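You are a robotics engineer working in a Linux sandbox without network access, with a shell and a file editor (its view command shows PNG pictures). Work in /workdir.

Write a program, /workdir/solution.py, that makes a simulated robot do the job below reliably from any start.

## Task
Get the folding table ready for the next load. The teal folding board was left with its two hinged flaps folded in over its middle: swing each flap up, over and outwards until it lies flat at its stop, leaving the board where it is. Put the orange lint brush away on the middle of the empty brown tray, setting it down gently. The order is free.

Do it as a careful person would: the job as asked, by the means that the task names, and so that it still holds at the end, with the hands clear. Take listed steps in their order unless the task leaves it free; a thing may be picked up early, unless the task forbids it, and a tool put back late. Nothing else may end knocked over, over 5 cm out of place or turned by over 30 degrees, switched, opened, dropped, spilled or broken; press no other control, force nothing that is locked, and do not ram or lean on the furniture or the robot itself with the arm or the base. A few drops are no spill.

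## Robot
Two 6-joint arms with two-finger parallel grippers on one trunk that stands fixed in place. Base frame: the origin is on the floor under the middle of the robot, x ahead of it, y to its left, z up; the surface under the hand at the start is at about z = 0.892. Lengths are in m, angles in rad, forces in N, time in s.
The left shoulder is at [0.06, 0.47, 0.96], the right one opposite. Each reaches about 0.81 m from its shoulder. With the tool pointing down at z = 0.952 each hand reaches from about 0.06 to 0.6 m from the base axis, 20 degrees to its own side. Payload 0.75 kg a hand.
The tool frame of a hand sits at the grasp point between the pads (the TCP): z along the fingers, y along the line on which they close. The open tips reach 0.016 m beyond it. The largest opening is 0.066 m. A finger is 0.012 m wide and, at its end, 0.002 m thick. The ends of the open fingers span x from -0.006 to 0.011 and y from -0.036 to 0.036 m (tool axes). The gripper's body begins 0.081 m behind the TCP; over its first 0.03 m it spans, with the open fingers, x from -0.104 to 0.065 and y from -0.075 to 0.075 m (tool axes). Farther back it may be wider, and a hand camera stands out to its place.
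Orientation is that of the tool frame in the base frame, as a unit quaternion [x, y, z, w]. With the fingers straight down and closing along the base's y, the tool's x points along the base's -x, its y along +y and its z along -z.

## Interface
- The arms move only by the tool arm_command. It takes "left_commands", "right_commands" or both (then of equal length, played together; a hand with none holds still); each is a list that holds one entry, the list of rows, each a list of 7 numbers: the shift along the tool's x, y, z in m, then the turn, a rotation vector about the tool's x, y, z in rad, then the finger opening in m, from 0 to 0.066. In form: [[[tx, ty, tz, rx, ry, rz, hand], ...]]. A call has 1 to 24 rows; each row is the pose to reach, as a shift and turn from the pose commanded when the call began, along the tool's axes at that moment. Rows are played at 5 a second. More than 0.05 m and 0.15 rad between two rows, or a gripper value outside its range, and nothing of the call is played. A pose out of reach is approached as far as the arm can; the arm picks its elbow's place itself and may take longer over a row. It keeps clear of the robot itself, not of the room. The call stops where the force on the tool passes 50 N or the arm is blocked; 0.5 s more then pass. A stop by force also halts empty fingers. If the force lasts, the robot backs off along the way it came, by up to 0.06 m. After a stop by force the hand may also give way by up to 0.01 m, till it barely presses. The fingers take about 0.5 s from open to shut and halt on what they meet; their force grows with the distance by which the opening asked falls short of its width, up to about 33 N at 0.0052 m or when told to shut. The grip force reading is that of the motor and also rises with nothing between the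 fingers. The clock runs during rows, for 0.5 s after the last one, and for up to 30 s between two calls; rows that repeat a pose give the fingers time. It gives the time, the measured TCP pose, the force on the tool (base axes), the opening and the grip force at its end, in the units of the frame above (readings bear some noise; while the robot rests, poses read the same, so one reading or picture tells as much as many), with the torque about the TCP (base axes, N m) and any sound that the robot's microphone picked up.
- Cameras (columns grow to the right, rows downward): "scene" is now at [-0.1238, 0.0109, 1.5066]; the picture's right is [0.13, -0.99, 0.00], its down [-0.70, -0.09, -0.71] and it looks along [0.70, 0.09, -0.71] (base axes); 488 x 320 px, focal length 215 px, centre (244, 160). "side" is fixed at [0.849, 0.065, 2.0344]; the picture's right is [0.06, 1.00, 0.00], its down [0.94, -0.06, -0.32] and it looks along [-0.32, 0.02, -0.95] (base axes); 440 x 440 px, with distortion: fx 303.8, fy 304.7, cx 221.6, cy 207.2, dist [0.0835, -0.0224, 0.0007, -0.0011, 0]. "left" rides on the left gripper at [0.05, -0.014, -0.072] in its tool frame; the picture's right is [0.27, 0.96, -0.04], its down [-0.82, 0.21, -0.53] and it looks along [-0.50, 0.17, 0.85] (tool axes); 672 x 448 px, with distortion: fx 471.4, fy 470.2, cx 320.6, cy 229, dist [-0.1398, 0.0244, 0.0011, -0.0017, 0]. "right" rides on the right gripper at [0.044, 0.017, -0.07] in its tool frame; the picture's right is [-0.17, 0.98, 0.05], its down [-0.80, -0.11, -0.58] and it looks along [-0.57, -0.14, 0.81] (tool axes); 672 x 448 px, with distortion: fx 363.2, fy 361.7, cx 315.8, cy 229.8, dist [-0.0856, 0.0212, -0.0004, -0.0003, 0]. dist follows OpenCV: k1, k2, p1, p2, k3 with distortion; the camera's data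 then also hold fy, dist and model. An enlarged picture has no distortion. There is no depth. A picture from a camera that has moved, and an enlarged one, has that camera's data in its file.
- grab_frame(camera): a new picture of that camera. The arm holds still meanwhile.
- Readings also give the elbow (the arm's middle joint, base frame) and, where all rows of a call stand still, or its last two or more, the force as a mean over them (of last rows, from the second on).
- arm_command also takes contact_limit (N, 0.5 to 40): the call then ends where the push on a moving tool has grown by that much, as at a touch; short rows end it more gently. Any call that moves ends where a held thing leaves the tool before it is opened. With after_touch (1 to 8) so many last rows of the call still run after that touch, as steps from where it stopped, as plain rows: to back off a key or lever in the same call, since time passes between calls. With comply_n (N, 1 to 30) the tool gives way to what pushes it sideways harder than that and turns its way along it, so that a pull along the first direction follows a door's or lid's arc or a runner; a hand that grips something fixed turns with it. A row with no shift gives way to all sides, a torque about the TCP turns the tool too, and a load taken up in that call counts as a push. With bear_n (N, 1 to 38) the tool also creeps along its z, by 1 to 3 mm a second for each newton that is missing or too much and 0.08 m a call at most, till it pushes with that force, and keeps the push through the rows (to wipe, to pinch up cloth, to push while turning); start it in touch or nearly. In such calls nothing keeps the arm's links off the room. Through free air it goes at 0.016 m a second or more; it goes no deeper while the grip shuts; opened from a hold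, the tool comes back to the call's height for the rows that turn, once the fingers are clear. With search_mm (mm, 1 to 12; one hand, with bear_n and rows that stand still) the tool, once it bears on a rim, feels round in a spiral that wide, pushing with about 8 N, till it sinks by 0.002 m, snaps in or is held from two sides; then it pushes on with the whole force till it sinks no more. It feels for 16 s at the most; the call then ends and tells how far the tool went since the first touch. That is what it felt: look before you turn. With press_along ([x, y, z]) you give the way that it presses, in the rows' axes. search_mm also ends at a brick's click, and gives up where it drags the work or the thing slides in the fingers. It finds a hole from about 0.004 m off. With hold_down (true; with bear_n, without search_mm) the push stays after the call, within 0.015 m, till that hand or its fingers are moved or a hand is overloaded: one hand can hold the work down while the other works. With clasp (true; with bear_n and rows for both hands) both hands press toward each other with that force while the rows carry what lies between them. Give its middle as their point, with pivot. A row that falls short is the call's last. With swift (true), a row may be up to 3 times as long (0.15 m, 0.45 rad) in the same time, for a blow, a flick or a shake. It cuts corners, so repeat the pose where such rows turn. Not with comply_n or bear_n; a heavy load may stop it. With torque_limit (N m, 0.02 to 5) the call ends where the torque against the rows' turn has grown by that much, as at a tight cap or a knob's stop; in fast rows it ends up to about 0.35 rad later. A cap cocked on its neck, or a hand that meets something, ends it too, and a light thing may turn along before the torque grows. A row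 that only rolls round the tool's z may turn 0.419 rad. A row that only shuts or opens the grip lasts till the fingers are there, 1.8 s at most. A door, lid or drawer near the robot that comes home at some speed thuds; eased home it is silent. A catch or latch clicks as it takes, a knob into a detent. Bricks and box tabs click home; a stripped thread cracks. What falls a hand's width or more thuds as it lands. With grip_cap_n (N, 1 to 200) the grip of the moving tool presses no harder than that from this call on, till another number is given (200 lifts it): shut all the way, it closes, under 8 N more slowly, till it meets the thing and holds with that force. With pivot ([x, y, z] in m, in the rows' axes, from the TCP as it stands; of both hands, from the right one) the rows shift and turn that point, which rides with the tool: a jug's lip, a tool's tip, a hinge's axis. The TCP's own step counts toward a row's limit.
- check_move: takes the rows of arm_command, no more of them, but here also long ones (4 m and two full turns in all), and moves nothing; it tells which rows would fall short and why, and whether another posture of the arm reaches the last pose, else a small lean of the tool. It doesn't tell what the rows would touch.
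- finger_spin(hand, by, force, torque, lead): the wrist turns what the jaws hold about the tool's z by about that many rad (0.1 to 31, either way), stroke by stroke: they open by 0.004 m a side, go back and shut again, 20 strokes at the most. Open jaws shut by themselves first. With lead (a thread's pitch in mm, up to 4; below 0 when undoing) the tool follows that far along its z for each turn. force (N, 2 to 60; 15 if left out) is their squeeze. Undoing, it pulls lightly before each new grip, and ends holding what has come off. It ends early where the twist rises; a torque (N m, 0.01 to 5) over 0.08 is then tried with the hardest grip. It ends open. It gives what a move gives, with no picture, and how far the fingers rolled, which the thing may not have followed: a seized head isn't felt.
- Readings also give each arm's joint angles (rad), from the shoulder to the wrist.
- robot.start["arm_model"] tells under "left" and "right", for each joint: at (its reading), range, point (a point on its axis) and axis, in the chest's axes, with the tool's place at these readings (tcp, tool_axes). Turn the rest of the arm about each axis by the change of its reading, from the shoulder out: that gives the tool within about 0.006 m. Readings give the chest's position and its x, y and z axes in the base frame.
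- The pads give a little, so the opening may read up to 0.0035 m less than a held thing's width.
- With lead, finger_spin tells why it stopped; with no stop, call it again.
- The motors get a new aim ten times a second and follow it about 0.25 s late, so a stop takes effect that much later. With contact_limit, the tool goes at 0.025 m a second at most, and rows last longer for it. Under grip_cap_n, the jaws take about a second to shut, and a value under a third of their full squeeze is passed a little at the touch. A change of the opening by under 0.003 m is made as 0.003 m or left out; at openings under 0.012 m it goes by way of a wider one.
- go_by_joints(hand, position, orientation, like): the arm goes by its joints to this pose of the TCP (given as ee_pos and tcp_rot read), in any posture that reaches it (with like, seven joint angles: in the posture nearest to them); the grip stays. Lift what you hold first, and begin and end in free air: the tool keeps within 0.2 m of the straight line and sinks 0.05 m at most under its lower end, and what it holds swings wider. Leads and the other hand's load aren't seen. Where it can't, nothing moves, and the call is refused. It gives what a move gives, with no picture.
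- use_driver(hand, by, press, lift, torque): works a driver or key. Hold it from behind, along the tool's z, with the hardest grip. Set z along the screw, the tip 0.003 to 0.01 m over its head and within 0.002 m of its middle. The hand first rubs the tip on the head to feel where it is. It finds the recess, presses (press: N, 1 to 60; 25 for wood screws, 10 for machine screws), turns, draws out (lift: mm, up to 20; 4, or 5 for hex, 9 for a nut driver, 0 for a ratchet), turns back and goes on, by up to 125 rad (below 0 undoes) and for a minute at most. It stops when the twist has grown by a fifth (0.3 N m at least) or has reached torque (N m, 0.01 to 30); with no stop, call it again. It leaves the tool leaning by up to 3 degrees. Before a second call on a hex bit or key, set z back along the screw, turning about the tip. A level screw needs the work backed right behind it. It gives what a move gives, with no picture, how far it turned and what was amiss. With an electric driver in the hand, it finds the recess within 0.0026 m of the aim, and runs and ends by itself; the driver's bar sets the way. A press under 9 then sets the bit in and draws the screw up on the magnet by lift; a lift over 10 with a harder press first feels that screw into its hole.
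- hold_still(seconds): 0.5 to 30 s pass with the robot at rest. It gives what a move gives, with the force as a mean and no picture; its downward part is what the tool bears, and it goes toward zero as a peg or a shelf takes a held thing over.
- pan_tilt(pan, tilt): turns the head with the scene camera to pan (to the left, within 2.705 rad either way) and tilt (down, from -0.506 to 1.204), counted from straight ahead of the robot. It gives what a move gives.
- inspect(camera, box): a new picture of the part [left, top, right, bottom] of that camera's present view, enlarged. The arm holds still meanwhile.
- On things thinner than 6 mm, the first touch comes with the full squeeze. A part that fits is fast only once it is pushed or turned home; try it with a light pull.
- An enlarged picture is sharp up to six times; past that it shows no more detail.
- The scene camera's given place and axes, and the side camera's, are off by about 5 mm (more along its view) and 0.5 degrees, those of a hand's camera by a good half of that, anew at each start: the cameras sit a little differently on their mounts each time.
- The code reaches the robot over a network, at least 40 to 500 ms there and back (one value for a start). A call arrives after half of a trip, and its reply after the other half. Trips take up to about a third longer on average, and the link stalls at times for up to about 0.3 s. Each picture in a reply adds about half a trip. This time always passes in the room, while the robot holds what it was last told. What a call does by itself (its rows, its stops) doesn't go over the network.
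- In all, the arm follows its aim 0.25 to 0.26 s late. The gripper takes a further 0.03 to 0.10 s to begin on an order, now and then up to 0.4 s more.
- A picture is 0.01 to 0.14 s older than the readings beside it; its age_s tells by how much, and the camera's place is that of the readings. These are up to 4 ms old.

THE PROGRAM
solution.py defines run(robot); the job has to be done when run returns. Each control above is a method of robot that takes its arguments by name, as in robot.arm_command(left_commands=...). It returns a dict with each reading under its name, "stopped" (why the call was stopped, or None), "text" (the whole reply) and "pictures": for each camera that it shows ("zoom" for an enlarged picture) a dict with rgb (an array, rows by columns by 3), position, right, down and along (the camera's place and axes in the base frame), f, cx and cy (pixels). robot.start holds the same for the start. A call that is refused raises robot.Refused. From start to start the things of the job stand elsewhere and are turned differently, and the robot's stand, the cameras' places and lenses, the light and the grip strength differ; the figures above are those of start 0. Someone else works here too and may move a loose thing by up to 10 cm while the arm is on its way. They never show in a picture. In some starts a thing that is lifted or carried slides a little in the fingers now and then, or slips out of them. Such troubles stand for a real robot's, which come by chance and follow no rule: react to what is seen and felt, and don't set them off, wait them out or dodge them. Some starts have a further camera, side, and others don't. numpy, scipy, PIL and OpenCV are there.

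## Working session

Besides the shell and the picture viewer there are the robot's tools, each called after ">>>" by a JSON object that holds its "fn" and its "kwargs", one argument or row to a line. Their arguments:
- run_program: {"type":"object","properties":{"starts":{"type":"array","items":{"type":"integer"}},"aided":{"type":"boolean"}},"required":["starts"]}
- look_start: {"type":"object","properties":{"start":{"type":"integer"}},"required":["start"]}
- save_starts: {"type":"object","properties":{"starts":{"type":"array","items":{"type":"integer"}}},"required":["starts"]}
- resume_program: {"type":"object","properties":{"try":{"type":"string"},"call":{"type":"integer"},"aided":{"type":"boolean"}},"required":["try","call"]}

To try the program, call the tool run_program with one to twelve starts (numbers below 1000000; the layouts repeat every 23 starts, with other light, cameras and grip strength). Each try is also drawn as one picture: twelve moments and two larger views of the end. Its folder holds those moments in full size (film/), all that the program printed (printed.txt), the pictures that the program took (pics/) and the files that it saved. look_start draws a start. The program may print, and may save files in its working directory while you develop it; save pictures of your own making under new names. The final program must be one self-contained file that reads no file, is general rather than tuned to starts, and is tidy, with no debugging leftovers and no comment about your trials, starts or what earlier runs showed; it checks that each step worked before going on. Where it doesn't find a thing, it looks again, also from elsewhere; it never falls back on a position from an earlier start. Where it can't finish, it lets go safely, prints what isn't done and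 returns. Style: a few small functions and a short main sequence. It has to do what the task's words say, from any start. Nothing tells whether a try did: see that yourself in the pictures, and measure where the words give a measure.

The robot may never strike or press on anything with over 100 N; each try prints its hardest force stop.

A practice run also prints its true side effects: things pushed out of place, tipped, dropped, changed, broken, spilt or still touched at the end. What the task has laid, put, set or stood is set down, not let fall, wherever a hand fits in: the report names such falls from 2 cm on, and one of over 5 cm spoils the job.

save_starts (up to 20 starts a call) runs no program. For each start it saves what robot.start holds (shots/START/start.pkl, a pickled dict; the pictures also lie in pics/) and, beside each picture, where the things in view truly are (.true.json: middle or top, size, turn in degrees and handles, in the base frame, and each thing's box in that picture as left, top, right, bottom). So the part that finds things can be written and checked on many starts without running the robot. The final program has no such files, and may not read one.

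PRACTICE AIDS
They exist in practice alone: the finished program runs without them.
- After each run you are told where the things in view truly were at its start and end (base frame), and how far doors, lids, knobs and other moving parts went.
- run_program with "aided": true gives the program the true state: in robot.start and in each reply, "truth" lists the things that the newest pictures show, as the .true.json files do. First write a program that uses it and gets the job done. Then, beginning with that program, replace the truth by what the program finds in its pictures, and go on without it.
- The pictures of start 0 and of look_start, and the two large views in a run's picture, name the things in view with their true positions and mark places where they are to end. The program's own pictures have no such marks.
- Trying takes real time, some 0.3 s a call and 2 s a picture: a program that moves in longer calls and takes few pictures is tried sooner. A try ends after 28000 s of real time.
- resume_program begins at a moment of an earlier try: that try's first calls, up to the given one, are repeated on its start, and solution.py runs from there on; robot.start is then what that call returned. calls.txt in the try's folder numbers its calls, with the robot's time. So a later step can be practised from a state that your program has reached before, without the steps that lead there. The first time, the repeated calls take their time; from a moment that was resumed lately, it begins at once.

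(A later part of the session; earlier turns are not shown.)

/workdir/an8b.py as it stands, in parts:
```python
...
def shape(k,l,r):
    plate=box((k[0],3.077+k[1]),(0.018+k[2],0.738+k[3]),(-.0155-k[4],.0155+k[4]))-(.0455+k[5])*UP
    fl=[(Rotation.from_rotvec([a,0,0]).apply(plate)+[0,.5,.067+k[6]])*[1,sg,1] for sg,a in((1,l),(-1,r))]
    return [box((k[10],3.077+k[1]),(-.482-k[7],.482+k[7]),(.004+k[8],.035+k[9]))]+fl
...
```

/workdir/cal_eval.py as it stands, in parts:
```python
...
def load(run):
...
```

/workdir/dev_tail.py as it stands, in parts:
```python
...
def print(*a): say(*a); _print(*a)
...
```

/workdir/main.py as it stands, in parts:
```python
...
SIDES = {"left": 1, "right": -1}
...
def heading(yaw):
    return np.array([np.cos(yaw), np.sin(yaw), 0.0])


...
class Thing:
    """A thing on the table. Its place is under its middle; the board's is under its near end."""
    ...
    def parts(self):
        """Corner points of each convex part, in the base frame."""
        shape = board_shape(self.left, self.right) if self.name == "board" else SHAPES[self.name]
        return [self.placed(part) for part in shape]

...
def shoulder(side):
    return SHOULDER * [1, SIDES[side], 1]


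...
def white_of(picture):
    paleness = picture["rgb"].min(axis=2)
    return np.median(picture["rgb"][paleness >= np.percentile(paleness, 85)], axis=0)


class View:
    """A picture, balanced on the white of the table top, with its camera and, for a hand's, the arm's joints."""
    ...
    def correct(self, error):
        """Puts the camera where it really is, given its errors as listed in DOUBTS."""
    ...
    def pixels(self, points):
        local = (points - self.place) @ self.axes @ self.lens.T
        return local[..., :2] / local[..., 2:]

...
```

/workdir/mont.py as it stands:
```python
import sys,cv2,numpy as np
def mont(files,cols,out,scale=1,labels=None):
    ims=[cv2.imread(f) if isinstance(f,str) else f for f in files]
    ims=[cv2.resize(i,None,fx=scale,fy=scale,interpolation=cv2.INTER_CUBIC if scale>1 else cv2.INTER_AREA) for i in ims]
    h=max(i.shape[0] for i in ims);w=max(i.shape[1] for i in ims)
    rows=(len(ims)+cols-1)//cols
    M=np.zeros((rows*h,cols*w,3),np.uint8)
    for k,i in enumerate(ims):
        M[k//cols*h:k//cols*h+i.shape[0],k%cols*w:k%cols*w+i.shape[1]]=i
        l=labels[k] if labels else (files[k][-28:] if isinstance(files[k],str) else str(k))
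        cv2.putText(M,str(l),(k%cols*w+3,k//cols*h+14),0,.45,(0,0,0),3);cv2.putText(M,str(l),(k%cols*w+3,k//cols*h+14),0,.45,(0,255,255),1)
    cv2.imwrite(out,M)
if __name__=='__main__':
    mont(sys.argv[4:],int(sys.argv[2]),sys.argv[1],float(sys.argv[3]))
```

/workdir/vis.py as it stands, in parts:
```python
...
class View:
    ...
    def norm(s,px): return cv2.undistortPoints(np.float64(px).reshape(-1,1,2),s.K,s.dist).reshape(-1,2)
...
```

```bash
cd /workdir && sed -n 400,800p main.py; cat dev_tail.py; cat probe2.py; cat lg.sh; cat pic.py
```

```text
    places[:, 2] += np.maximum(board.place[2] - lowest, 0)
    purchase = (crossing + OVERLAP * aims @ edges.T).min(axis=1)
    return places, turns, openings[:, 0], -inward * (overlap * cosine + 0.01), purchase


def plan_swing(work, side, flap, stations, flip):
    """The least cost of leading a flap through stations (angle, play, crossing), and the fingers' aim at each."""
    board, others = work.known["board"], work.known["brush"].parts() if "brush" in work.known else []
    aims = Rotation.from_euler("ZY", grid(np.linspace(-1.5, 1.5, 31), np.linspace(0.1, 1.2, 12))).apply([1, 0, 0])
    fixed = [part for part, name in zip(board.parts(), ("middle", *SIDES)) if name != flap]
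    totals, before, links = np.zeros(len(aims)), None, []
    for index, station in enumerate(stations):
        places, turns, openings, away, purchase = fork_poses(board, flap, *station, aims, flip)
        joints = postures(side, places, turns)
        if index:
            steps = totals[:, None] + 2 * cdist(before, joints, "sqeuclidean")
            totals, links = steps.min(axis=0), [steps.argmin(axis=0)] + links
        totals += tightness(OPEN - openings, 0.04) + tightness(purchase - 0.008, 0.008)
        for at in [places] if 0 < index < len(stations) - 1 else [places, places + away]:
            fingers = carried(finger_points(openings), at, turns)
            in_litter = work.overview.litter(fingers) * (fingers[..., 2] < board.place[2] + 0.025)
            totals += (strain(side, at, turns) + crowding(at, turns, replace(board, **{flap: station[0]}), others)
                       + tightness(clearance(fingers, fixed + others), 0.012) + 0.3 * in_litter.sum(axis=1))
        if totals.min() >= IMPOSSIBLE:
            return IMPOSSIBLE, None
        before = joints
    chosen = list(itertools.accumulate(links, lambda later, link: link[later], initial=totals.argmin()))
    return totals.min(), aims[chosen[::-1]]


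def choose_swing(work, flap):
    """The arm and the path that lay a flap flat or, where that is too far for one arm, stand it upright.

    The fingers keep their place on its edge, so as not to drag the board, except where it is balanced.
    """
    board, plans = work.known["board"], []
    start = getattr(board, flap)
    strokes = [(0, crossing, crossing) for crossing in CROSSINGS]
    if start > BALANCED + 0.25:
        strokes = [*itertools.product([0], CROSSINGS[:2], CROSSINGS), *zip([BALANCED - 0.06] * 2, CROSSINGS, CROSSINGS)]
    for (end, first, last), side, flip in itertools.product(strokes, SIDES, (1, -1)):
        angles = np.linspace(start, end, int((start - end) / 0.18) + 2)
        stations = [(start, WIDE_PLAY, first)] + [(angle, PLAY, first if angle > BALANCED else last) for angle in angles]
        cost, aims = plan_swing(work, side, flap, stations, flip)
        plans.append((cost + 8 * (end > 0) + 20 * np.linalg.norm(last - first), side, stations, aims, flip))
    cost, side, stations, aims, flip = min(plans, key=lambda plan: plan[0])
    if cost >= IMPOSSIBLE or start < 0.3:
        raise Failed(f"no hand gets at the {flap} flap")
    places, turns, openings, aways, _ = zip(*[fork_poses(board, flap, *station, aim[None], flip)
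                                              for station, aim in zip(stations, aims)])
    return work.arms[side], np.vstack(places), Rotation.concatenate(turns), np.hstack(openings), np.vstack(aways)


def bare_spot(work):
    """The emptiest place on the table that both arms reach."""
    spots = grid(np.linspace(0.34, 0.44, 6), np.linspace(-0.04, 0.04, 5), [work.table])
    around = grid(*[np.linspace(-0.065, 0.065, 9)] * 2, [0])
    stretch = cdist(spots, [shoulder(side) for side in SIDES]).max(axis=1)
    return Thing("spot", spots[np.argmin(work.overview.litter(spots[:, None] + around).mean(axis=1) + stretch)], 0, 0)


# ---------------------------------------------------------------- the robot

class Arm:
    """One arm, moved to real poses in spite of its joints' offsets and lag."""

    def __init__(self, robot, side):
        self.robot, self.side, self.offsets = robot, side, np.zeros(6)
        self.read(robot.start)
        self.command, self.ways, self.resting = np.r_[self.joints, OPEN], np.zeros(6), False

    def read(self, reply):
        mirror = -SIDES[self.side]
        self.joints = np.delete(reply[f"{self.side}_joint angles"], 2) * [mirror, 1, 1, mirror, 1, mirror]
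        self.width = reply[f"{self.side}_gripper_width"]

    def pose(self):
        places, turns = tool_poses(self.side, self.joints + self.offsets)
        return places[0], turns[0]

    def postures(self, places, turns):
        return np.clip(postures(self.side, places, turns), JOINT_LOW - 0.03, JOINT_HIGH + 0.02) - self.offsets

    def lag(self, joints):
        """How far each joint stays behind its command, by weight and friction, after turning the way it last did."""
        places, turns = tool_poses(self.side, joints)
        lever = np.linalg.norm((places - turns.apply(HAND / 2 * UP) - shoulder(self.side))[0, :2])
        weight = np.array([0, 0.003 - 0.053 * lever, -0.006, 0, -0.002, 0])
        friction = np.array([0.003, 0.004 + 0.028 * lever, 0.0075, 0.0035, 0.004, 0.004])
        return weight + friction * self.ways

    def play(self, commands):
        """Plays rows of joint angles and an opening."""
        self.resting = False
        for rows in np.array_split(commands, (len(commands) + 23) // 24):
            places, turns = tool_poses(self.side, np.vstack([self.command, rows]))
            back = turns[0].inv()
            moves = np.c_[back.apply(places[1:] - places[0]), (back * turns[1:]).as_rotvec(), rows[:, 6].clip(0, OPEN)]
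            reply = self.robot.arm_command(**{f"{self.side}_commands": [moves.tolist()]})
            self.read(reply)
            self.command = rows[-1]
            if reply["stopped"] or "out of reach" in reply["text"]:
                self.command[:6] = self.joints
                raise Failed(f"the {self.side} arm fell short ({reply['stopped'] or 'out of reach'})")

    def follow(self, goals, pace, openings=None):
        """Goes through postures at a pace (m per row), taking up a joint's friction before it turns back."""
        commands, before = [self.command], self.joints
        openings = np.broadcast_to(self.command[6] if openings is None else openings, len(goals))
        for goal, opening in zip(goals, openings):
            self.ways = np.clip(self.ways + (goal - before) / 0.003, -1, 1)
            for joints, grip, stride in ((before, commands[-1][6], 0.03), (goal, opening, pace)):
                command = np.r_[joints + self.lag(joints), grip]
                start, end = tool_poses(self.side, [commands[-1], command])[0]
                rows = max(np.linalg.norm(end - start) / stride, abs(command - commands[-1]).sum() / 0.13,
                           abs(grip - commands[-1][6]) / stride)
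                if rows > 0.2 or joints is goal:
                    commands += list(np.linspace(commands[-1], command, int(rows) + 2)[1:])
            before = goal
        self.play(np.array(commands[1:]))

    def move(self, place, turn, pace=0.02, opening=None):
        """Goes to a pose along a straight line."""
        start = self.pose()[0]
        shares = np.linspace(0, 1, int(np.linalg.norm(place - start) / 0.08) + 2)[1:, None]
        between = self.joints + self.offsets + shares * (self.postures(place, turn) - self.joints)
        self.follow(self.postures(start + shares * (place - start), tool_poses(self.side, between)[1]), pace, opening)

    def meets_something(self, start, end, turn, steps):
        """Goes along a line in steps until the tool stays a whole step behind; tells whether it did."""
        step = (end - start) / steps
        for goal in np.linspace(start + step, end, steps):
            self.move(goal, turn, pace=np.linalg.norm(step) / 2)
            if (goal - self.pose()[0]) @ step > step @ step:
                return True
        return False

    def grip(self, opening):
        self.play(np.tile(np.r_[self.command[:6], opening], (3, 1)))

    def rest(self):
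        """Backs off along the fingers, opens them, rises and goes out of the way."""
        if self.resting:
            return
        place, turn = self.pose()
        backed = self.postures(place - turn.apply(HOVER * UP), turn)[0]
        self.follow([backed, backed + [0, -0.3, 0.17, 0, 0, 0]], 0.02, [self.command[6], OPEN])
        places, turns = tool_poses(self.side, REST)
        self.read(self.robot.go_by_joints(hand=self.side, position=places[0].tolist(),
                                          orientation=turns[0].as_quat().tolist(), like=np.insert(REST, 2, 0).tolist()))
        self.command, self.ways, self.resting = np.r_[REST, OPEN], np.zeros(6), True


class Workplace:
    """The robot with what it has seen of the table."""

    def __init__(self, robot):
        self.robot, self.known, self.overview = robot, {}, None
        self.arms = {side: Arm(robot, side) for side in SIDES}
        self.errors = {camera: np.zeros(len(doubt)) for camera, doubt in DOUBTS.items()}
        self.whites = {camera: white_of(robot.start["pictures"][camera]) for camera in DOUBTS}
        self.table = min(arm.pose()[0][2] for arm in self.arms.values()) - 0.22

    def view(self, camera, frame=None):
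        reply = self.robot.inspect(camera=camera, box=frame) if frame else self.robot.grab_frame(camera=camera)
        (picture,) = reply["pictures"].values()
        if not frame and white_of(picture).min() > 0.75 * self.whites[camera].min():
            self.whites[camera] = white_of(picture)
        joints = self.arms[camera].joints if camera in SIDES else None
        return View(camera, picture, self.whites[camera], joints).correct(self.errors[camera])

    def outlooks(self, first):
        """Views to search in: of a given hand, of the head as it stands and turned elsewhere, of both hands."""
        if first:
            yield self.view(first)
        for pan in (None, 0.55, -0.55, 0.0):
            if pan is not None:
                self.robot.pan_tilt(pan=pan, tilt=0.75)
            self.overview = self.view("scene")
            yield self.overview
        yield from map(self.view, SIDES)

    def find(self, name, hand=None):
        """Searches for a thing and measures it, in an enlarged picture if the head has seen it."""
        for view in self.outlooks(hand):
            for guess in filter(None, [self.known.get(name), *detect(view, name, self.table)]):
                try:
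                    thing = match(view, guess)
                    if view.camera == "scene":
                        thing = match(self.view("scene", view.frame_around(thing)), thing)
                except Failed:
                    continue
                self.known[name] = thing
                return thing
        raise Failed(f"the {name} is nowhere to be seen")

    def confirm(self, name, arm, slack):
        """Looks at a thing again as the hand gets to it."""
        expected, seen = self.known[name], self.find(name, arm.side)
        if seen.apart(expected) > slack or abs(seen.yaw - expected.yaw) > 0.15:
            raise Failed(f"the {name} is no longer where it was")
        return seen


# ---------------------------------------------------------------- the job

def calibrate(work):
    """Finds the table's height and the errors of cameras and joints that make all views of the board agree."""
    board = work.find("board")
    views, slips = [work.view("scene", work.overview.frame_around(board))], {"scene": np.zeros(3)}
    for side, arm in work.arms.items():
        for swivel in (-0.55, 0, 0.55):
            arm.move(*plan_view(side, board, swivel), pace=0.03)
            views.append(work.view(side))
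        slips[side] = camera_slip(views[-3:])
        arm.rest()
    outlines = [outline_near(view, board) for view in views]

    def unpack(change):
        errors = dict(zip(DOUBTS, np.split(change[7:], [6, 15])))
        return board.changed(change[:7]), {name: np.r_[by[:3] + slips[name], by[3:]] for name, by in errors.items()}

    def misses(change):
        thing, errors = unpack(change)
        parts = thing.parts()
        return np.hstack([view.correct(errors[view.camera]).misses(parts, rays) for view, rays in zip(views, outlines)])

    change, _, share = fit(misses, np.hstack([[0.05, 0.05, 0.05, 0.05, 0.02, 0.1, 0.1], *DOUBTS.values()]))
    if share < 0.7:
        raise Failed("the views of the board do not agree")
    work.known["board"], work.errors = unpack(change)
    work.table = work.known["board"].place[2]
    for side, arm in work.arms.items():
        arm.offsets = work.errors[side][3:]
    return True


def holds_brush(arm, brush):
    return abs(arm.width - BRUSH_WIDTH * brush.size) < 0.008


def take_brush(work, arm, hold):
    """Checks the brush from just above and grips it by its long sides; gives the grip's height over its foot."""
    brush = work.known["brush"]
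    turn = Rotation.from_euler("Z", brush.yaw) * hold
    above = brush.placed(GRIP_HEIGHT * UP) - turn.apply(HOVER * UP)
    arm.move(above + 0.08 * UP, turn, pace=0.03)
    arm.move(above, turn)
    brush = work.confirm("brush", arm, slack=0.02)
    centre, turn = brush.placed(GRIP_HEIGHT * UP), Rotation.from_euler("Z", brush.yaw) * hold
    above = centre - turn.apply(0.04 * UP)
    arm.move(above, turn, pace=0.008)
    if arm.meets_something(above, centre, turn, steps=4):
        raise Failed("the fingers did not get down beside the brush")
    arm.grip(0)
    if not holds_brush(arm, brush):
        arm.grip(OPEN)
        raise Failed("the grip missed the brush")
    return arm.pose()[0][2] - brush.place[2]


def carry_over(work, arm, hold, goal):
    """Lifts the brush and takes it to just above the goal, keeping off the board."""
    board, brush = work.known["board"], work.known["brush"]
    (cost,), (yaw,) = plan_drop(arm.side, Rotation.concatenate([hold]), brush, goal, board)
    if cost >= IMPOSSIBLE:
        raise Failed(f"the {goal.name} is out of reach")
    place, turn = arm.pose()
    place[2] = work.table + GRIP_HEIGHT * brush.size + LIFT
    arm.move(place, turn, pace=0.008)
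    too_near = (place - board.place) @ heading(board.yaw) + 0.8 * brush.size
    if too_near > 0:
        arm.move(place - too_near * heading(board.yaw), turn, pace=0.01)
    place[:2], turn = goal.place[:2], Rotation.from_euler("Z", yaw) * hold
    arm.move(place, turn, pace=0.015)
    return place, turn


def set_down(arm, place, turn, height):
    """Lowers the brush to the height at which it should bear, and on until it does; eases off and lets go."""
    place = np.r_[place[:2], height]
    arm.move(place + 0.002 * UP, turn, pace=0.003)
    arm.meets_something(place + 0.002 * UP, place - 0.014 * UP, turn, steps=4)
    arm.move(*arm.pose())
    arm.grip(OPEN)


def put_brush_away(work):
    """Tells whether the brush lies on the middle of the tray; if not, takes it there or to the other arm."""
    tray, brush = work.find("tray"), work.find("brush")
    floor = work.table + TRAY_FLOOR * tray.size * (brush.apart(tray) < tray.size / 3)
    work.known["brush"] = brush = brush.at_height(floor, work.overview.place)
    if brush.apart(tray) < CENTRED:
        return True
    for goal in (tray, bare_spot(work)):
        cost, side, hold = plan_grasp(brush, goal, work.known["board"])
        if cost < IMPOSSIBLE:
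            break
    else:
        raise Failed("the brush is out of reach")
    arm = work.arms[side]
    height = take_brush(work, arm, hold)
    pose = arm.pose()
    try:
        pose = carry_over(work, arm, hold, goal)
        if goal is tray and work.find("tray").apart(tray) > 0.006:
            pose = carry_over(work, arm, hold, work.known["tray"])
    finally:
        if holds_brush(arm, brush):
            set_down(arm, *pose, work.table + TRAY_FLOOR * tray.size + height)
    return False


def swing(work, flap):
    """Slips the fingers over a flap's edge, leads it round its hinge and draws them off again."""
    arm, places, turns, openings, aways = choose_swing(work, flap)
    before = places[0] + aways[0]
    above = before - turns[0].apply(HOVER * UP) + 0.02 * UP
    arm.move(above + 0.05 * UP, turns[0], pace=0.03)
    arm.move(above, turns[0])
    work.confirm("board", arm, slack=0.008)
    arm.move(before, turns[0], pace=0.01, opening=openings[0])
    arm.move(places[0], turns[0], pace=0.005)
    path = arm.postures(places, turns)
    for index in range(1, len(path), 3):
        arm.follow(path[index:index + 3], 0.008, openings[index:index + 3])
    arm.move(places[-1] + aways[-1], turns[-1], pace=0.002)


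def open_flaps(work):
    """Tells whether both flaps lie flat; if not, swings the uppermost one on."""
    board = work.find("board")
    raised = [flap for flap in SIDES if getattr(board, flap) > FLAT]
    if raised:
        swing(work, min(raised, key=lambda flap: getattr(board, flap)))
    return not raised


def clear_hands(work):
    for arm in work.arms.values():
        arm.rest()
    return True


def complete(work, step, rounds):
    """Repeats a step, each time from clear hands, until it finds its work done."""
    for _ in range(rounds):
        try:
            if clear_hands(work) and step(work):
                return True
        except (Failed, work.robot.Refused) as trouble:
            print(f"Trouble: {trouble}.")
    return False


def run(robot):
    work = Workplace(robot)
    flaps_flat = brush_away = False
    if complete(work, calibrate, 3):
        complete(work, put_brush_away, 8)
        flaps_flat = complete(work, open_flaps, 8)
        brush_away = complete(work, put_brush_away, 4)
    complete(work, clear_hands, 3)
    if not flaps_flat:
        print("Not done: the flaps of the folding board do not both lie flat.")
    if not brush_away:
        print("Not done: the lint brush is not on the middle of the tray.")


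# ================================================================ DEV ONLY
import pickle, time, traceback
np.set_printoptions(precision=4, suppress=True, linewidth=200)
LOG = []; LAST = {}; OUT = open('dev.txt', 'w'); _print = print
def say(*a): _print(*a, file=OUT, flush=True)
def print(*a): say(*a); _print(*a)
class Spy:
    def __init__(s, r): s._r = r; s.start = r.start; s.Refused = r.Refused; s.n = 0; s.seen = {}; s.news = []; LOG.append(('start', {}, r.start)); s.tr(r.start)
    def tr(s, r):
        for t in r.get('truth', []):
            LAST[t['name']] = t
            v = (t['now'], t['pivot'][:2]) if 'flap' in t['name'] else (t['centre'], t.get('yaw'), t.get('tilt')) if t['name'] in ('lint brush', 'amenity tray') else None
            if v and s.seen.get(t['name']) != v: s.seen[t['name']] = v; s.news.append((t['name'].split()[-2], v))
    def __getattr__(s, k):
        def f(**kw):
            r = getattr(s._r, k)(**kw); s.n += 1; LOG.append((k, kw, r)); s.tr(r)
            ex = [l for l in r['text'].split('\n') if not l.startswith(('left', 'right', 'chest', 'head ', 't:', 'stops so far'))]
            if k in ('grab_frame', 'inspect'): say('   [%d] %s %s' % (s.n, k, kw['camera']), *s.news); s.news = []
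            elif ex or r['stopped']: print('   [%d] t=%s %s' % (s.n, r.get('t'), k), ex)
            return r
        return f
def wrap(obj, name, show):
    old = getattr(obj, name) if obj else globals()[name]
    def new(*a, **k):
        try: out = old(*a, **k)
        except Failed as e:
            if name == 'match': say('   match failed:', e)
            raise
        show(out, *a, **k); return out
    setattr(obj, name, new) if obj else globals().__setitem__(name, new)
def th(t): return '%s %s yaw %.1f size %.4f' % (t.name, t.place, np.degrees(t.yaw), t.size) + (' flaps %.1f %.1f' % tuple(np.degrees([t.left, t.right])) if t.name == 'board' else '')
FIT = []
wrap(None, 'fit', lambda o, *a: FIT.append(o))
def _m(o, v, g, *a, **k):
    b = min(FIT[-10 if g.name == 'board' else -1:], key=lambda e: e[1]); say('   match', th(o), 'cost %.1f share %.2f' % b[1:]); LOG.append(('match', (v.camera, v.place, v.axes, g.__dict__), o.__dict__))
wrap(None, 'match', _m)
wrap(None, 'plan_grasp', lambda o, b, g, *a: say('PLAN grasp', g.name, g.place, '%.2f' % o[0], o[1], o[2].as_euler('ZXY')))
PL = []
wrap(None, 'plan_swing', lambda o, w, s, f, st, fl: o[0] < 1000 and PL.append((o[0] + 8 * (st[-1][0] > 0) + 20 * np.linalg.norm(st[0][2] - st[-1][2]), '%s%+d/%d/%s%s:%.1f' % (s[0], fl, np.degrees(st[-1][0]), *['esES'[abs(CROSSINGS - st[i][2]).sum(1).argmin()] for i in (0, -1)], o[0]))))
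def _cs(o, w, f):
    d = o[2].apply(UP)[[0, -1]]; say('PLAN swing', f, *[p for _, p in sorted(PL)[:5]], '->', o[0].side, len(o[1]), 'yaw', np.degrees(np.arctan2(d[:, 1], d[:, 0])).round(), 'dip', np.degrees(np.arcsin(-d[:, 2])).round()); PL.clear()
wrap(None, 'choose_swing', _cs)
def _cal(o, w):
    say('CAL', th(w.known['board']), 'cost %.1f share %.2f' % FIT[-1][1:], {k: (e * 1e3).round(1) for k, e in w.errors.items()}); LOG.append(('cal', w.errors, w.known['board'].__dict__))
wrap(None, 'calibrate', _cal)
def _f(o, arm, goals, pace, openings=None):
    g = np.array(goals)[-1]; p = tool_poses(arm.side, g + arm.offsets)[0][0]; r = [e for e in LOG if e[0] == 'arm_command'][-1][2]
    say('   [%d] t=%.0f %s %s err %s w %.4f F %s' % (arm.robot.n, r['t'], arm.side[0], p.round(3), ((arm.pose()[0] - p) * 1e3).round(1), arm.width, np.round(r[arm.side + '_wrist_force'])), *arm.robot.news); arm.robot.news = []
    LOG.append(('follow', dict(side=arm.side, goal=g, joints=arm.joints, command=arm.command.copy(), ways=arm.ways, trim=np.zeros(6), stopped=pace < 0.004), None))
wrap(Arm, 'follow', _f)
_run = run
def run(robot):
    try: _run(Spy(robot))
    except Exception: print(traceback.format_exc())
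    pickle.dump(LOG, open('log.pkl', 'wb'))
def _run(robot):
    work = Workplace(robot)
    complete(work, calibrate, 2)
    for name in ('tray', 'brush'):
        try: work.find(name)
        except Failed as e: print(e)
    b = work.known['board']; v = work.view('scene')
    px = v.pixels(b.placed(grid((0.1, 2.6), (-0.9, -2.0), (0, 0.5))))
    work.view('scene', np.clip([px.min(0), px.max(0)], 0, [488, 320]).astype(int).ravel().tolist())
    say('CUP', LAST.get('dosing cup'))
#!/bin/sh
sed -e 's/  */ /g' -e 's/\[ /[/g' -e 's/ \]/]/g' -e "s/[,']//g" -e 's/ F \[[^]]*\]//' -e 's/\([[ -]\)0\./\1./g' -e 's/ w .06[56][0-9]//' -e 's/ share 1.00//' /workdir/runs/$1/dev.txt | grep -v "\] grab_frame [a-z]*$\|\] inspect scene$" | cut -c1-260
import pickle,sys,cv2,numpy as np
from mont import mont
# pic.py run scale cols n1 n2 ...
L=pickle.load(open('runs/%s/log.pkl'%sys.argv[1],'rb'));n=0;I={}
for k,kw,r in L:
    if k in('arm_command','grab_frame','inspect','go_by_joints','pan_tilt','hold_still'):
        n+=1
        if r.get('pictures'): I[n]=list(r['pictures'].values())[0]['rgb'][:,:,::-1]
N=[int(a) for a in sys.argv[4:]]
mont([I[n] for n in N],int(sys.argv[3]),'v/p.png',float(sys.argv[2]),N)
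```

```bash
cd /workdir && cat mont.py cups.py truth.py; for i in 0 1 2 3 4 5 6 7 8 9; do echo "== $i"; grep -h "CUP\|CAL\|match" runs/009_start$i/dev.txt | cut -c1-200 | grep -v "^   match board"; done 2>&1 | cut -c1-170 | head -90
```

```text
import sys,cv2,numpy as np
def mont(files,cols,out,scale=1,labels=None):
    ims=[cv2.imread(f) if isinstance(f,str) else f for f in files]
    ims=[cv2.resize(i,None,fx=scale,fy=scale,interpolation=cv2.INTER_CUBIC if scale>1 else cv2.INTER_AREA) for i in ims]
    h=max(i.shape[0] for i in ims);w=max(i.shape[1] for i in ims)
    rows=(len(ims)+cols-1)//cols
    M=np.zeros((rows*h,cols*w,3),np.uint8)
    for k,i in enumerate(ims):
        M[k//cols*h:k//cols*h+i.shape[0],k%cols*w:k%cols*w+i.shape[1]]=i
        l=labels[k] if labels else (files[k][-28:] if isinstance(files[k],str) else str(k))
        cv2.putText(M,str(l),(k%cols*w+3,k//cols*h+14),0,.45,(0,0,0),3);cv2.putText(M,str(l),(k%cols*w+3,k//cols*h+14),0,.45,(0,255,255),1)
    cv2.imwrite(out,M)
if __name__=='__main__':
    mont(sys.argv[4:],int(sys.argv[2]),sys.argv[1],float(sys.argv[3]))
import pickle,cv2,numpy as np,truth,vis,sys
from main import *
from mont import mont
ims=[]
for s in range(20):
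    st=pickle.load(open(f'shots/{s}/start.pkl','rb'));th=truth.things(s);p,yaw,W=vis.true_board(th)
    b=Thing('board',p+0.015*W*heading(yaw),yaw,W,0,0)
    pic=st['pictures']['scene'];v=View('scene',pic,white_of(pic),None)
    c=v.pixels(b.placed(np.array([1.1,-0.5,0.1]))).astype(int);x0,y0=c[0]-58,c[1]-36;k=3
    im=cv2.resize(pic['rgb'][y0:y0+72,x0:x0+116,::-1],None,fx=k,fy=k,interpolation=cv2.INTER_CUBIC)
    q=(v.pixels(b.placed(np.array([[0,1.229,0],[0,-1.229,0],[3.04,-1.229,0],[3.04,1.229,0]])))-[x0,y0]+.5)*k
    cv2.polylines(im,[np.int32(q)],True,(0,0,255),1);ims.append(im)
    if 'dosing cup' in th: print(s,th['dosing cup'])
mont(ims,4,'v/p.png')
import json,glob,pickle,numpy as np
def things(s):
    th={}
    for f in glob.glob(f'/workdir/shots/{s}/pics/*.true.json'):
        for t in json.load(open(f))['things']: th[t['name']]=t
    return th
def board(th):
    L,R=th['folding board left flap'],th['folding board right flap']
    pl,pr=np.array(L['pivot']),np.array(R['pivot'])
    v=pl-pr;W=np.linalg.norm(v);v/=W;u=np.array([v[1],-v[0],0])
    return pl,pr,u,v,W,L,R
if __name__=='__main__':
  for s in range(20):
    th=things(s);pl,pr,u,v,W,L,R=board(th);z=th['lint brush']['foot_top_z'][0]
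    B=np.array([u,v,[0,0,1]])
    cup=th.get('dosing cup')
    print(s,'W %.3f'%W,'yaw %.3f'%np.arctan2(u[1],u[0]),'piv %.3f'%((pl[2]-z)/W),np.round(B@(L['centre']-pl)/W,3),np.round(B@(L['handles'][0]-pl)/W,3),np.round(B@(R['centre']-pr)/W,3),np.round(B@(R['handles'][0]-pr)/W,3), np.round(B@(cup['centre']-pr),3) if cup else '', round(th['lint brush']['size'][0]/th['amenity tray']['size'][0],3),round(th['lint brush']['size'][0]/W,3))
== 0
CAL board [0.59   0.3711 0.8915] yaw 0.8 size 0.1674 flaps 160.1 140.9 cost 27.7 share 0.99 {'scene': array([  5. ,  -1.2,   3.7,   5.2,   8.8, -11.7]), 'left': array([ -
   match tray [ 0.4151 -0.022   0.8915] yaw -35.0 size 0.2185 cost 2.2 share 1.00
   match tray [ 0.4151 -0.0222  0.8915] yaw -34.9 size 0.2192 cost 4.8 share 0.99
   match brush [0.5255 0.2151 0.8915] yaw 85.2 size 0.1233 cost 1.9 share 1.00
   match brush [0.5186 0.214  0.8915] yaw 85.0 size 0.1301 cost 8.0 share 0.97
CUP {'name': 'dosing cup', 'centre': [0.738, 0.156, 0.93], 'size': [0.065, 0.063, 0.077], 'yaw': 114.0, 'tilt': 0, 'foot_top_z': [0.892, 0.969]}
== 1
CAL board [0.5842 0.0991 0.8003] yaw 2.2 size 0.1522 flaps 159.8 140.7 cost 17.1 share 0.99 {'scene': array([-1.5,  2.2,  2.8,  1.8, -5.4,  2.1]), 'left': array([-1. ,  2
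   match tray [ 0.4429 -0.1805  0.8003] yaw 7.8 size 0.1998 cost 0.3 share 1.00
   match tray [ 0.443  -0.1805  0.8003] yaw 7.8 size 0.2002 cost 4.3 share 0.99
   match brush [ 0.4424 -0.0007  0.8003] yaw -8.2 size 0.1196 cost 0.3 share 1.00
   match brush [ 0.4434 -0.0006  0.8003] yaw -7.9 size 0.1181 cost 1.7 share 1.00
CUP {'name': 'dosing cup', 'centre': [0.702, -0.153, 0.834], 'size': [0.06, 0.059, 0.067], 'yaw': 128.0, 'tilt': 0, 'foot_top_z': [0.801, 0.868]}
== 2
CAL board [0.561  0.1539 0.8094] yaw 6.0 size 0.1613 flaps 159.4 140.5 cost 30.7 share 0.99 {'scene': array([ -5.5,   0.4,   2.5,   1.8,   3.7, -14.2]), 'left': array([  
   match tray [ 0.5002 -0.2602  0.8094] yaw -16.6 size 0.2009 cost 0.2 share 1.00
   match tray [ 0.5005 -0.2602  0.8094] yaw -16.5 size 0.2016 cost 3.6 share 0.99
   match brush [0.4677 0.0353 0.8094] yaw -87.4 size 0.1163 cost 1.2 share 1.00
   match brush [0.4632 0.0349 0.8094] yaw -87.2 size 0.1202 cost 4.3 share 0.97
CUP {'name': 'dosing cup', 'centre': [0.713, -0.069, 0.843], 'size': [0.062, 0.06, 0.065], 'yaw': 73.0, 'tilt': 0, 'foot_top_z': [0.811, 0.875]}
== 3
CAL board [ 0.5259 -0.4049  0.9234] yaw -4.8 size 0.1821 flaps 159.2 141.1 cost 49.7 share 0.97 {'scene': array([ 9.7, -8.5, -1.8, -6.1, -2. , -7.6]), 'left': array([ -2.
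   match tray [ 0.412  -0.7698  0.9234] yaw 75.6 size 0.2011 cost 0.3 share 1.00
   match tray [ 0.4124 -0.7703  0.9234] yaw 75.4 size 0.1985 cost 107.2 share 0.72
   match brush [ 0.4074 -0.5226  0.9234] yaw 51.8 size 0.1160 cost 1.6 share 1.00
   match brush [ 0.4038 -0.5192  0.9234] yaw 51.8 size 0.1182 cost 4.8 share 0.97
CUP {'name': 'dosing cup', 'centre': [0.626, -0.728, 0.961], 'size': [0.067, 0.065, 0.075], 'yaw': 56.0, 'tilt': 0, 'foot_top_z': [0.923, 0.998]}
== 4
CAL board [0.5496 0.0233 0.8148] yaw -5.9 size 0.1589 flaps 159.9 140.8 cost 32.0 share 0.99 {'scene': array([ 1.2, -0.3,  0.5, -0.1,  4.9,  9.1]), 'left': array([ -4.8, 
   match tray [ 0.3623 -0.2948  0.8148] yaw 41.6 size 0.1966 cost 0.2 share 1.00
   match tray [ 0.3621 -0.2951  0.8148] yaw 41.8 size 0.1970 cost 4.4 share 0.98
   match brush [ 0.5005 -0.0521  0.8148] yaw -89.3 size 0.1136 cost 1.5 share 1.00
   match brush [ 0.4944 -0.053   0.8148] yaw -88.0 size 0.1174 cost 4.2 share 0.97
CUP {'name': 'dosing cup', 'centre': [0.721, -0.3, 0.844], 'size': [0.056, 0.055, 0.062], 'yaw': 52.0, 'tilt': 0, 'foot_top_z': [0.813, 0.875]}
== 5
CAL board [0.555  0.365  0.9085] yaw 6.1 size 0.1864 flaps 159.9 140.8 cost 32.2 share 0.99 {'scene': array([ 2.6, -0. ,  2. ,  1.1,  5.2,  2. ]), 'left': array([  0.1,  
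   match tray [0.5169 0.0678 0.9085] yaw -70.9 size 0.2189 cost 4.0 share 0.97
   match tray [0.5173 0.0678 0.9085] yaw -70.9 size 0.2209 cost 78.2 share 0.78
   match brush [0.3467 0.3096 0.9085] yaw -16.9 size 0.1262 cost 1.1 share 1.00
   match brush [0.3457 0.309  0.9085] yaw -14.8 size 0.1299 cost 1.9 share 1.00
CUP None
== 6
CAL board [ 0.557  -0.3166  0.9106] yaw -2.1 size 0.1804 flaps 159.3 140.9 cost 56.4 share 0.97 {'scene': array([-3.8,  1.6,  3.3, -4.5,  9.7,  5.2]), 'left': array([ -0.
   match tray [ 0.3589 -0.7875  0.9106] yaw -45.7 size 0.2180 cost 2.4 share 1.00
   match tray [ 0.3599 -0.7884  0.9106] yaw -45.6 size 0.2252 cost 6.0 share 0.98
   match brush [ 0.4951 -0.4735  0.9106] yaw 14.1 size 0.1223 cost 1.0 share 1.00
   match brush [ 0.4901 -0.4693  0.9106] yaw 11.9 size 0.1314 cost 3.8 share 0.99
CUP None
== 7
CAL board [0.5295 0.097  0.8363] yaw 0.9 size 0.1637 flaps 159.6 140.8 cost 33.3 share 0.99 {'scene': array([ 9.4, -3.5, -0. , -7. , -3.8,  6.9]), 'left': array([ -1.1,  
   match tray [0.5937 0.8829 0.8363] yaw 47.9 size 0.2021 cost 8.8 share 0.78
   match failed: nothing in view has the shape of the tray
   match tray [ 0.3732 -0.2476  0.8363] yaw -50.9 size 0.1838 cost 1.7 share 1.00
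   match tray [ 0.3727 -0.2476  0.8363] yaw -51.0 size 0.1807 cost 3.5 share 0.98
   match brush [ 0.3758 -0.0141  0.8363] yaw -1.1 size 0.1114 cost 0.7 share 1.00
   match brush [ 0.3774 -0.0143  0.8363] yaw -0.9 size 0.1060 cost 1.7 share 1.00
CUP {'name': 'dosing cup', 'centre': [0.725, -0.165, 0.867], 'size': [0.064, 0.062, 0.064], 'yaw': 133.0, 'tilt': 0, 'foot_top_z': [0.835, 0.899]}
== 8
CAL board [0.5857 0.1025 0.8103] yaw 4.5 size 0.1614 flaps 158.9 140.5 cost 101.8 share 0.95 {'scene': array([ 2.4, -0.7, -0.4, -4.4, -0.1, 10.8]), 'left': array([  2.5, 
   match tray [ 0.4764 -0.2453  0.8103] yaw -72.4 size 0.1902 cost 0.8 share 1.00
   match tray [ 0.4764 -0.2451  0.8103] yaw -72.1 size 0.1879 cost 4.1 share 0.99
   match brush [0.4485 0.0677 0.8103] yaw 48.6 size 0.1161 cost 0.7 share 1.00
   match brush [0.4521 0.0688 0.8103] yaw 48.8 size 0.1112 cost 1.5 share 1.00
CUP {'name': 'dosing cup', 'centre': [0.744, -0.17, 0.839], 'size': [0.065, 0.063, 0.063], 'yaw': 104.0, 'tilt': 0, 'foot_top_z': [0.808, 0.871]}
== 9
CAL board [0.564  0.0939 0.8759] yaw -2.1 size 0.1771 flaps 158.7 140.7 cost 128.7 share 0.92 {'scene': array([ 5.3, -6.8,  2.1, -8.8, -2.6, 12.3]), 'left': array([ -0.2,
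   match tray [ 0.3787 -0.3367  0.8759] yaw 84.6 size 0.2040 cost 0.4 share 1.00
   match tray [ 0.3793 -0.337   0.8759] yaw 84.9 size 0.2040 cost 5.8 share 0.98
   match brush [ 0.3826 -0.1567  0.8759] yaw 9.2 size 0.1176 cost 0.8 share 1.00
   match brush [ 0.381  -0.1579  0.8759] yaw 9.2 size 0.1184 cost 3.6 share 1.00
CUP {'name': 'dosing cup', 'centre': [0.716, -0.135, 0.908], 'size': [0.065, 0.063, 0.069], 'yaw': 122.0, 'tilt': 0, 'foot_top_z': [0.874, 0.942]}
```

```bash
cd /workdir && cat > m1.py <<'E'
import pickle,sys,cv2,numpy as np
from mont import mont
ims=[]
for s in range(20):
    L=pickle.load(open('runs/%s_start%d/log.pkl'%('009' if s<10 else '010',s),'rb'))
    r=[r for k,kw,r in L if k=='inspect'][-1]
    im=list(r['pictures'].values())[0]['rgb'][:,:,::-1]
    ims.append(cv2.resize(im,(380,300)))
mont(ims,5,'v/p.png',1.0,list(range(20)))
E
python3 m1.py
```

```text
(no output)
```

View /workdir/v/p.png

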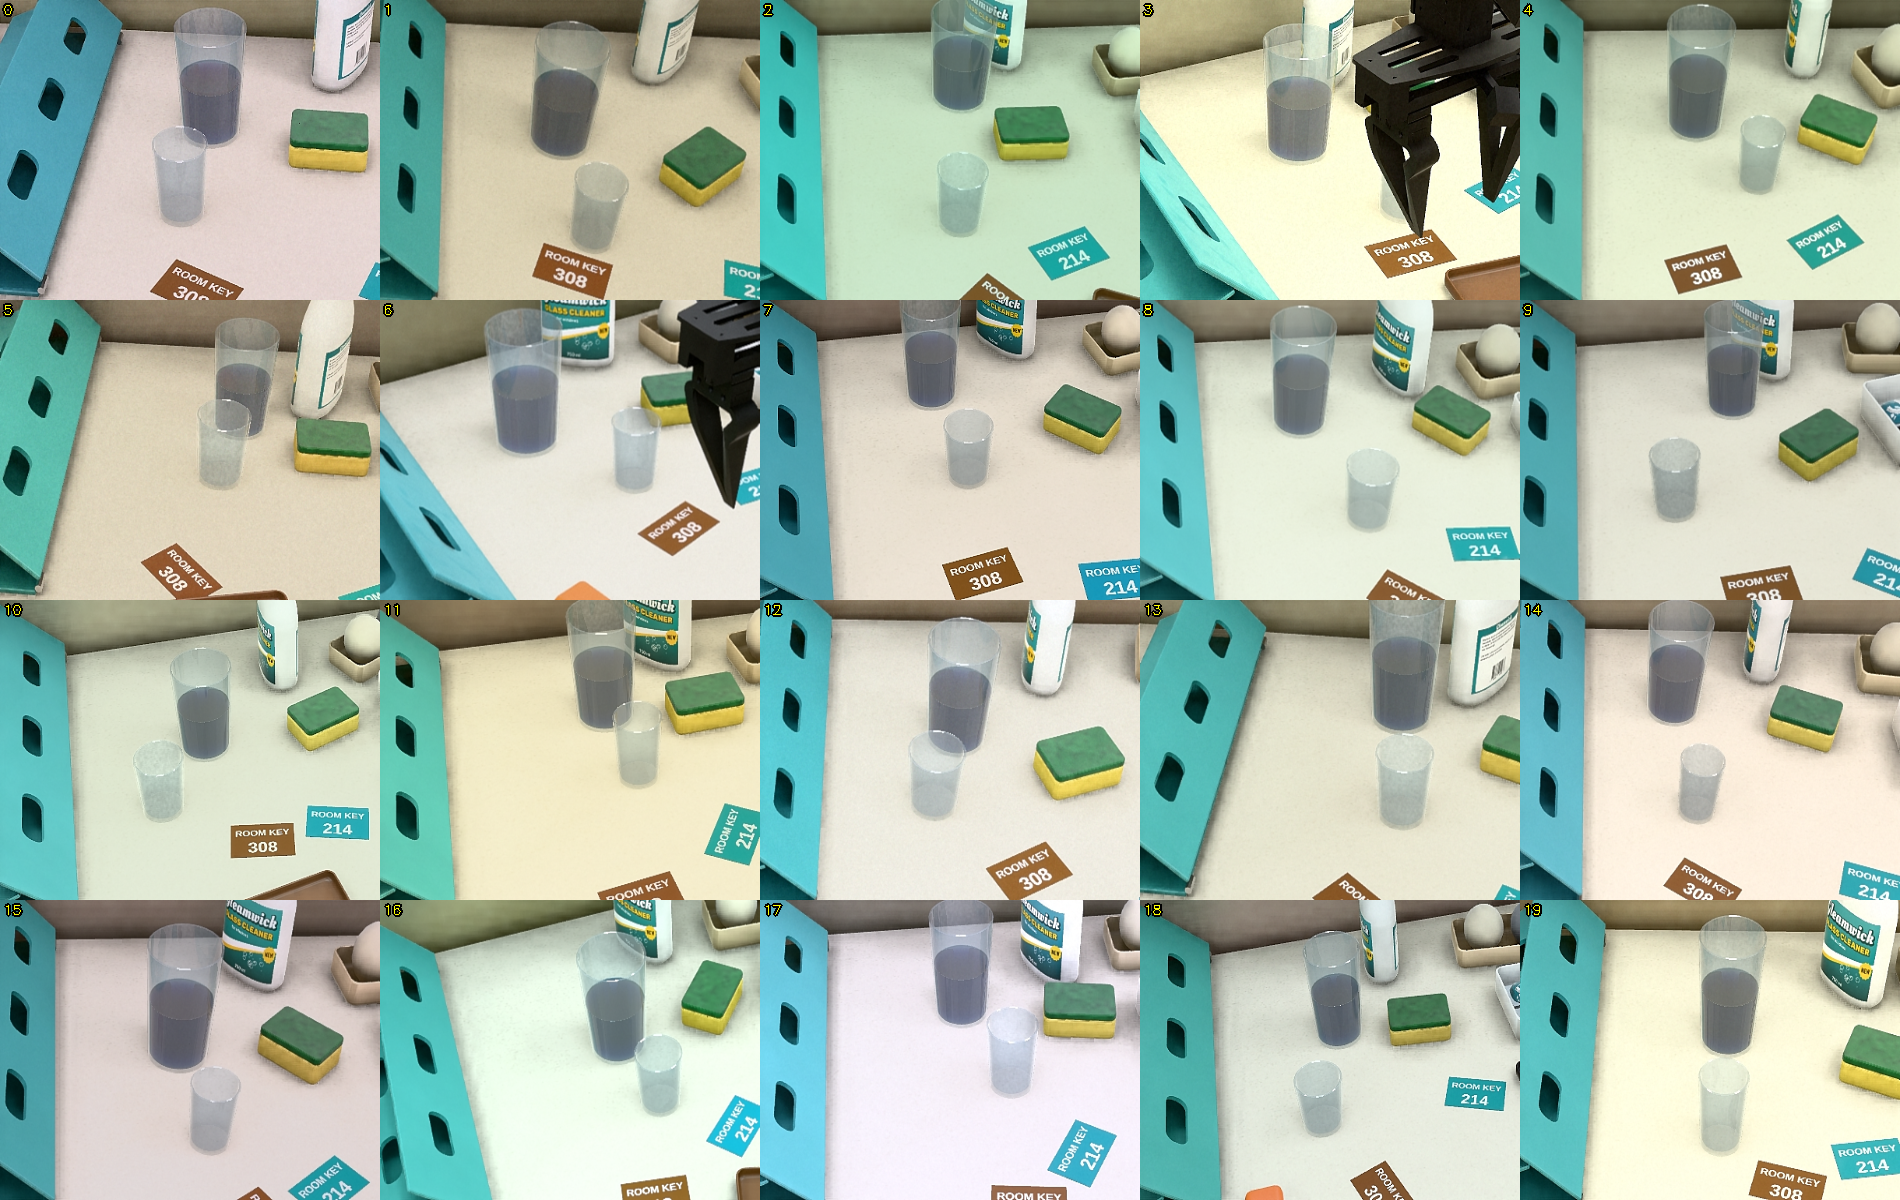

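```bash
cd /workdir && cat cal_eval.py | head -60; cat > m2.py <<'E'
import pickle,sys,cv2,numpy as np,truth,vis
from main import *
from mont import mont
def probe(s):
    L=pickle.load(open('runs/%s_start%d/log.pkl'%('009' if s<10 else '010',s),'rb'))
    th={}
    for k,kw,r in L:
        if isinstance(r,dict):
            for t in r.get('truth',[]): th[t['name']]=t
    err,b=[(kw,r) for k,kw,r in L if k=='cal'][-1]
    return L,th,err,Thing(**b)
if __name__=='__main__':
  ims=[]
  for s in range(20):
    L,th,err,b=probe(s)
    r=[r for k,kw,r in L if k=='inspect'][-1];pic=r['pictures']['zoom']
    w=white_of([r for k,kw,r in L if k=='grab_frame' and kw['camera']=='scene'][-1]['pictures']['scene'])
    v=View('scene',pic,w,None).correct(err['scene'])
    im=pic['rgb'][:,:,::-1].copy()
    for ang,col in((0,(0,0,255)),(0.55,(0,160,0))):
        q=v.pixels(replace(b,right=ang).parts()[2][[2,6]]);cv2.polylines(im,[np.int32(q)],False,col,1)
    c=th.get('dosing cup')
    if c:
        d=np.array(c['centre'])-b.place
        print(s,im.shape,'behind %.3f outside edge %.3f'%(d@heading(b.yaw),-d@heading(b.yaw+np.pi/2)-1.229*b.size),c['size'],c['yaw'],'reach',[round(float(np.linalg.norm(np.array(c['centre'])-shoulder(x))),3) for x in SIDES], [k for k in th if 'cup' in k or 'glass' in k])
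    ims.append(cv2.resize(im,None,fx=380/im.shape[1],fy=380/im.shape[1],interpolation=cv2.INTER_AREA))
  mont(ims,5,'v/p.png',1.0,list(range(20)))
E
python3 m2.py
```

```text
import pickle,sys,numpy as np,cv2,main,truth,vis
from main import *
from mont import mont
np.set_printoptions(precision=1,suppress=True,linewidth=220,floatmode='fixed')
def load(run):
    L=pickle.load(open('runs/%s/log.pkl'%run,'rb'))
    class R: start=L[0][2]
    w=Workplace(R);views=[];board=None
    for k,kw,r in L:
        if k=='cal': break
        if k=='match' and r['name']=='board': board=Thing(**r)
        if k in('grab_frame','inspect'):
            setattr(R,k,staticmethod(lambda **kw:r))
            for a in w.arms.values():
                if a.side+'_joint angles' in r: a.read(r)
            views.append(w.view(kw['camera'],kw.get('box')))
        elif k in('arm_command','go_by_joints'):
            for a in w.arms.values(): a.read(r)
    return w,board,views[-7:]
def true_board(s):
    p,yaw,W=vis.true_board(truth.things(s%23));return Thing('board',p+0.015*W*heading(yaw),yaw,W,np.radians(160),np.radians(140.8))
def cal(board,views,spread):
    for v in views: v.correct(np.zeros(len(DOUBTS[v.camera])))
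    slips={'scene':np.zeros(3),'left':camera_slip(views[1:4]),'right':camera_slip(views[4:])}
    outlines=[outline_near(v.correct(np.zeros(len(DOUBTS[v.camera]))),board) for v in views]
    def unpack(change):
        errors = dict(zip(DOUBTS, np.split(change[7:], [6, 15])))
        return board.changed(change[:7]), {name: np.r_[by[:3] + slips[name], by[3:]] for name, by in errors.items()}
    def misses(change):
        thing, errors = unpack(change);parts = thing.parts()
        return np.hstack([view.correct(errors[view.camera]).misses(parts, rays) for view, rays in zip(views, outlines)])
    change,cost,share=fit(misses,np.hstack([spread,*DOUBTS.values()]));misses(change)
    return (*unpack(change),cost,outlines)
def draw(v,thing,rays):
    im=np.uint8(np.clip(v.image*220,0,255))[:,:,::-1].copy()
    px=cv2.projectPoints(np.c_[rays,np.ones(len(rays))],np.zeros(3),np.zeros(3),v.lens,v.distortion)[0][:,0]
    for p,m in zip(px,v.misses(thing.parts(),rays)): cv2.circle(im,tuple(np.int32(p).tolist()),2,(0,160,0) if abs(m)<1 else (0,200,255) if abs(m)<3 else (0,0,255),-1)
    return im
if __name__=='__main__':
  ims=[]
  for run in sys.argv[1:]:
    s=int(run.split('start')[1]);w,b,views=load(run);T=true_board(s)
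    tb,te,tc,_=cal(T,views,[.001,.001,.0005,.003,.0005,.003,.003])
    eb,ee,ec,ol=cal(b,views,[0.05,0.05,0.05,0.05,0.02,0.1,0.1])
    print(run,'cost %.1f true %.1f'%(ec,tc),'dplace',(eb.place-T.place)*1e3,'dyaw %.2f dsize %.1f'%(np.degrees(eb.yaw-T.yaw),(eb.size-T.size)*1e3),'rms',np.array([np.sqrt(np.mean(np.minimum(v.misses(eb.parts(),r)**2,9))) for v,r in zip(views,ol)]))
    for side in SIDES:
        o=[]
        for dip in (.4,.9):
            d=eb.place-shoulder(side);t=Rotation.from_euler('ZY',[np.arctan2(d[1],d[0])*.7,np.pi/2+dip]);loc=np.array([0.1,0,.45])
            q=postures(side,eb.placed(loc),t)[0]
            o.append(((tool_poses(side,q-ee[side][3:]+te[side][3:])[0][0]-tb.placed(loc))-(tool_poses(side,q)[0][0]-eb.placed(loc)))*1e3)
        print('  ',side,'est',ee[side]*1e3,'true',te[side][3:]*1e3,'rel err',*o)
    ims+=[draw(v,eb,r) for v,r in zip(views[1:],ol[1:])]
  mont(ims[-12:],3,'v/p.png',0.66)
0 (320, 488, 3) behind 0.145 outside edge 0.011 [0.065, 0.063, 0.077] 114.0 reach [0.748, 0.923] ['dosing cup']
1 (320, 488, 3) behind 0.108 outside edge 0.069 [0.06, 0.059, 0.067] 128.0 reach [0.903, 0.727] ['dosing cup']
2 (320, 488, 3) behind 0.128 outside edge 0.039 [0.062, 0.06, 0.065] 73.0 reach [0.855, 0.775] ['dosing cup']
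3 (320, 488, 3) behind 0.127 outside edge 0.090 [0.067, 0.065, 0.075] 56.0 reach [1.325, 0.622] ['dosing cup']
4 (320, 488, 3) behind 0.204 outside edge 0.109 [0.056, 0.055, 0.062] 52.0 reach [1.021, 0.692] ['dosing cup']
7 (320, 488, 3) behind 0.191 outside edge 0.064 [0.064, 0.062, 0.064] 133.0 reach [0.924, 0.737] ['dosing cup']
8 (320, 488, 3) behind 0.137 outside edge 0.086 [0.065, 0.063, 0.063] 104.0 reach [0.945, 0.757] ['dosing cup']
9 (320, 488, 3) behind 0.160 outside edge 0.006 [0.065, 0.063, 0.069] 122.0 reach [0.894, 0.738] ['dosing cup']
10 (320, 488, 3) behind 0.164 outside edge -0.009 [0.064, 0.062, 0.067] 145.0 reach [0.856, 0.798] ['dosing cup']
11 (320, 488, 3) behind 0.188 outside edge 0.122 [0.061, 0.06, 0.071] 134.0 reach [0.979, 0.761] ['dosing cup']
12 (320, 488, 3) behind 0.157 outside edge 0.024 [0.066, 0.064, 0.062] 136.0 reach [0.812, 0.796] ['dosing cup']
13 (320, 488, 3) behind 0.170 outside edge 0.119 [0.071, 0.069, 0.069] 70.0 reach [0.783, 0.841] ['dosing cup']
14 (320, 488, 3) behind 0.151 outside edge 0.033 [0.056, 0.054, 0.064] 39.0 reach [0.915, 0.721] ['dosing cup']
15 (320, 488, 3) behind 0.115 outside edge 0.069 [0.061, 0.06, 0.068] 41.0 reach [0.857, 0.674] ['dosing cup']
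16 (320, 488, 3) behind 0.104 outside edge 0.134 [0.06, 0.058, 0.062] 78.0 reach [0.883, 0.683] ['dosing cup']
17 (320, 488, 3) behind 0.177 outside edge 0.111 [0.062, 0.06, 0.071] 57.0 reach [0.993, 0.704] ['dosing cup']
18 (320, 488, 3) behind 0.124 outside edge 0.022 [0.061, 0.06, 0.061] 56.0 reach [0.843, 0.729] ['dosing cup']
19 (320, 488, 3) behind 0.102 outside edge 0.043 [0.058, 0.057, 0.073] 100.0 reach [0.884, 0.717] ['dosing cup']
```

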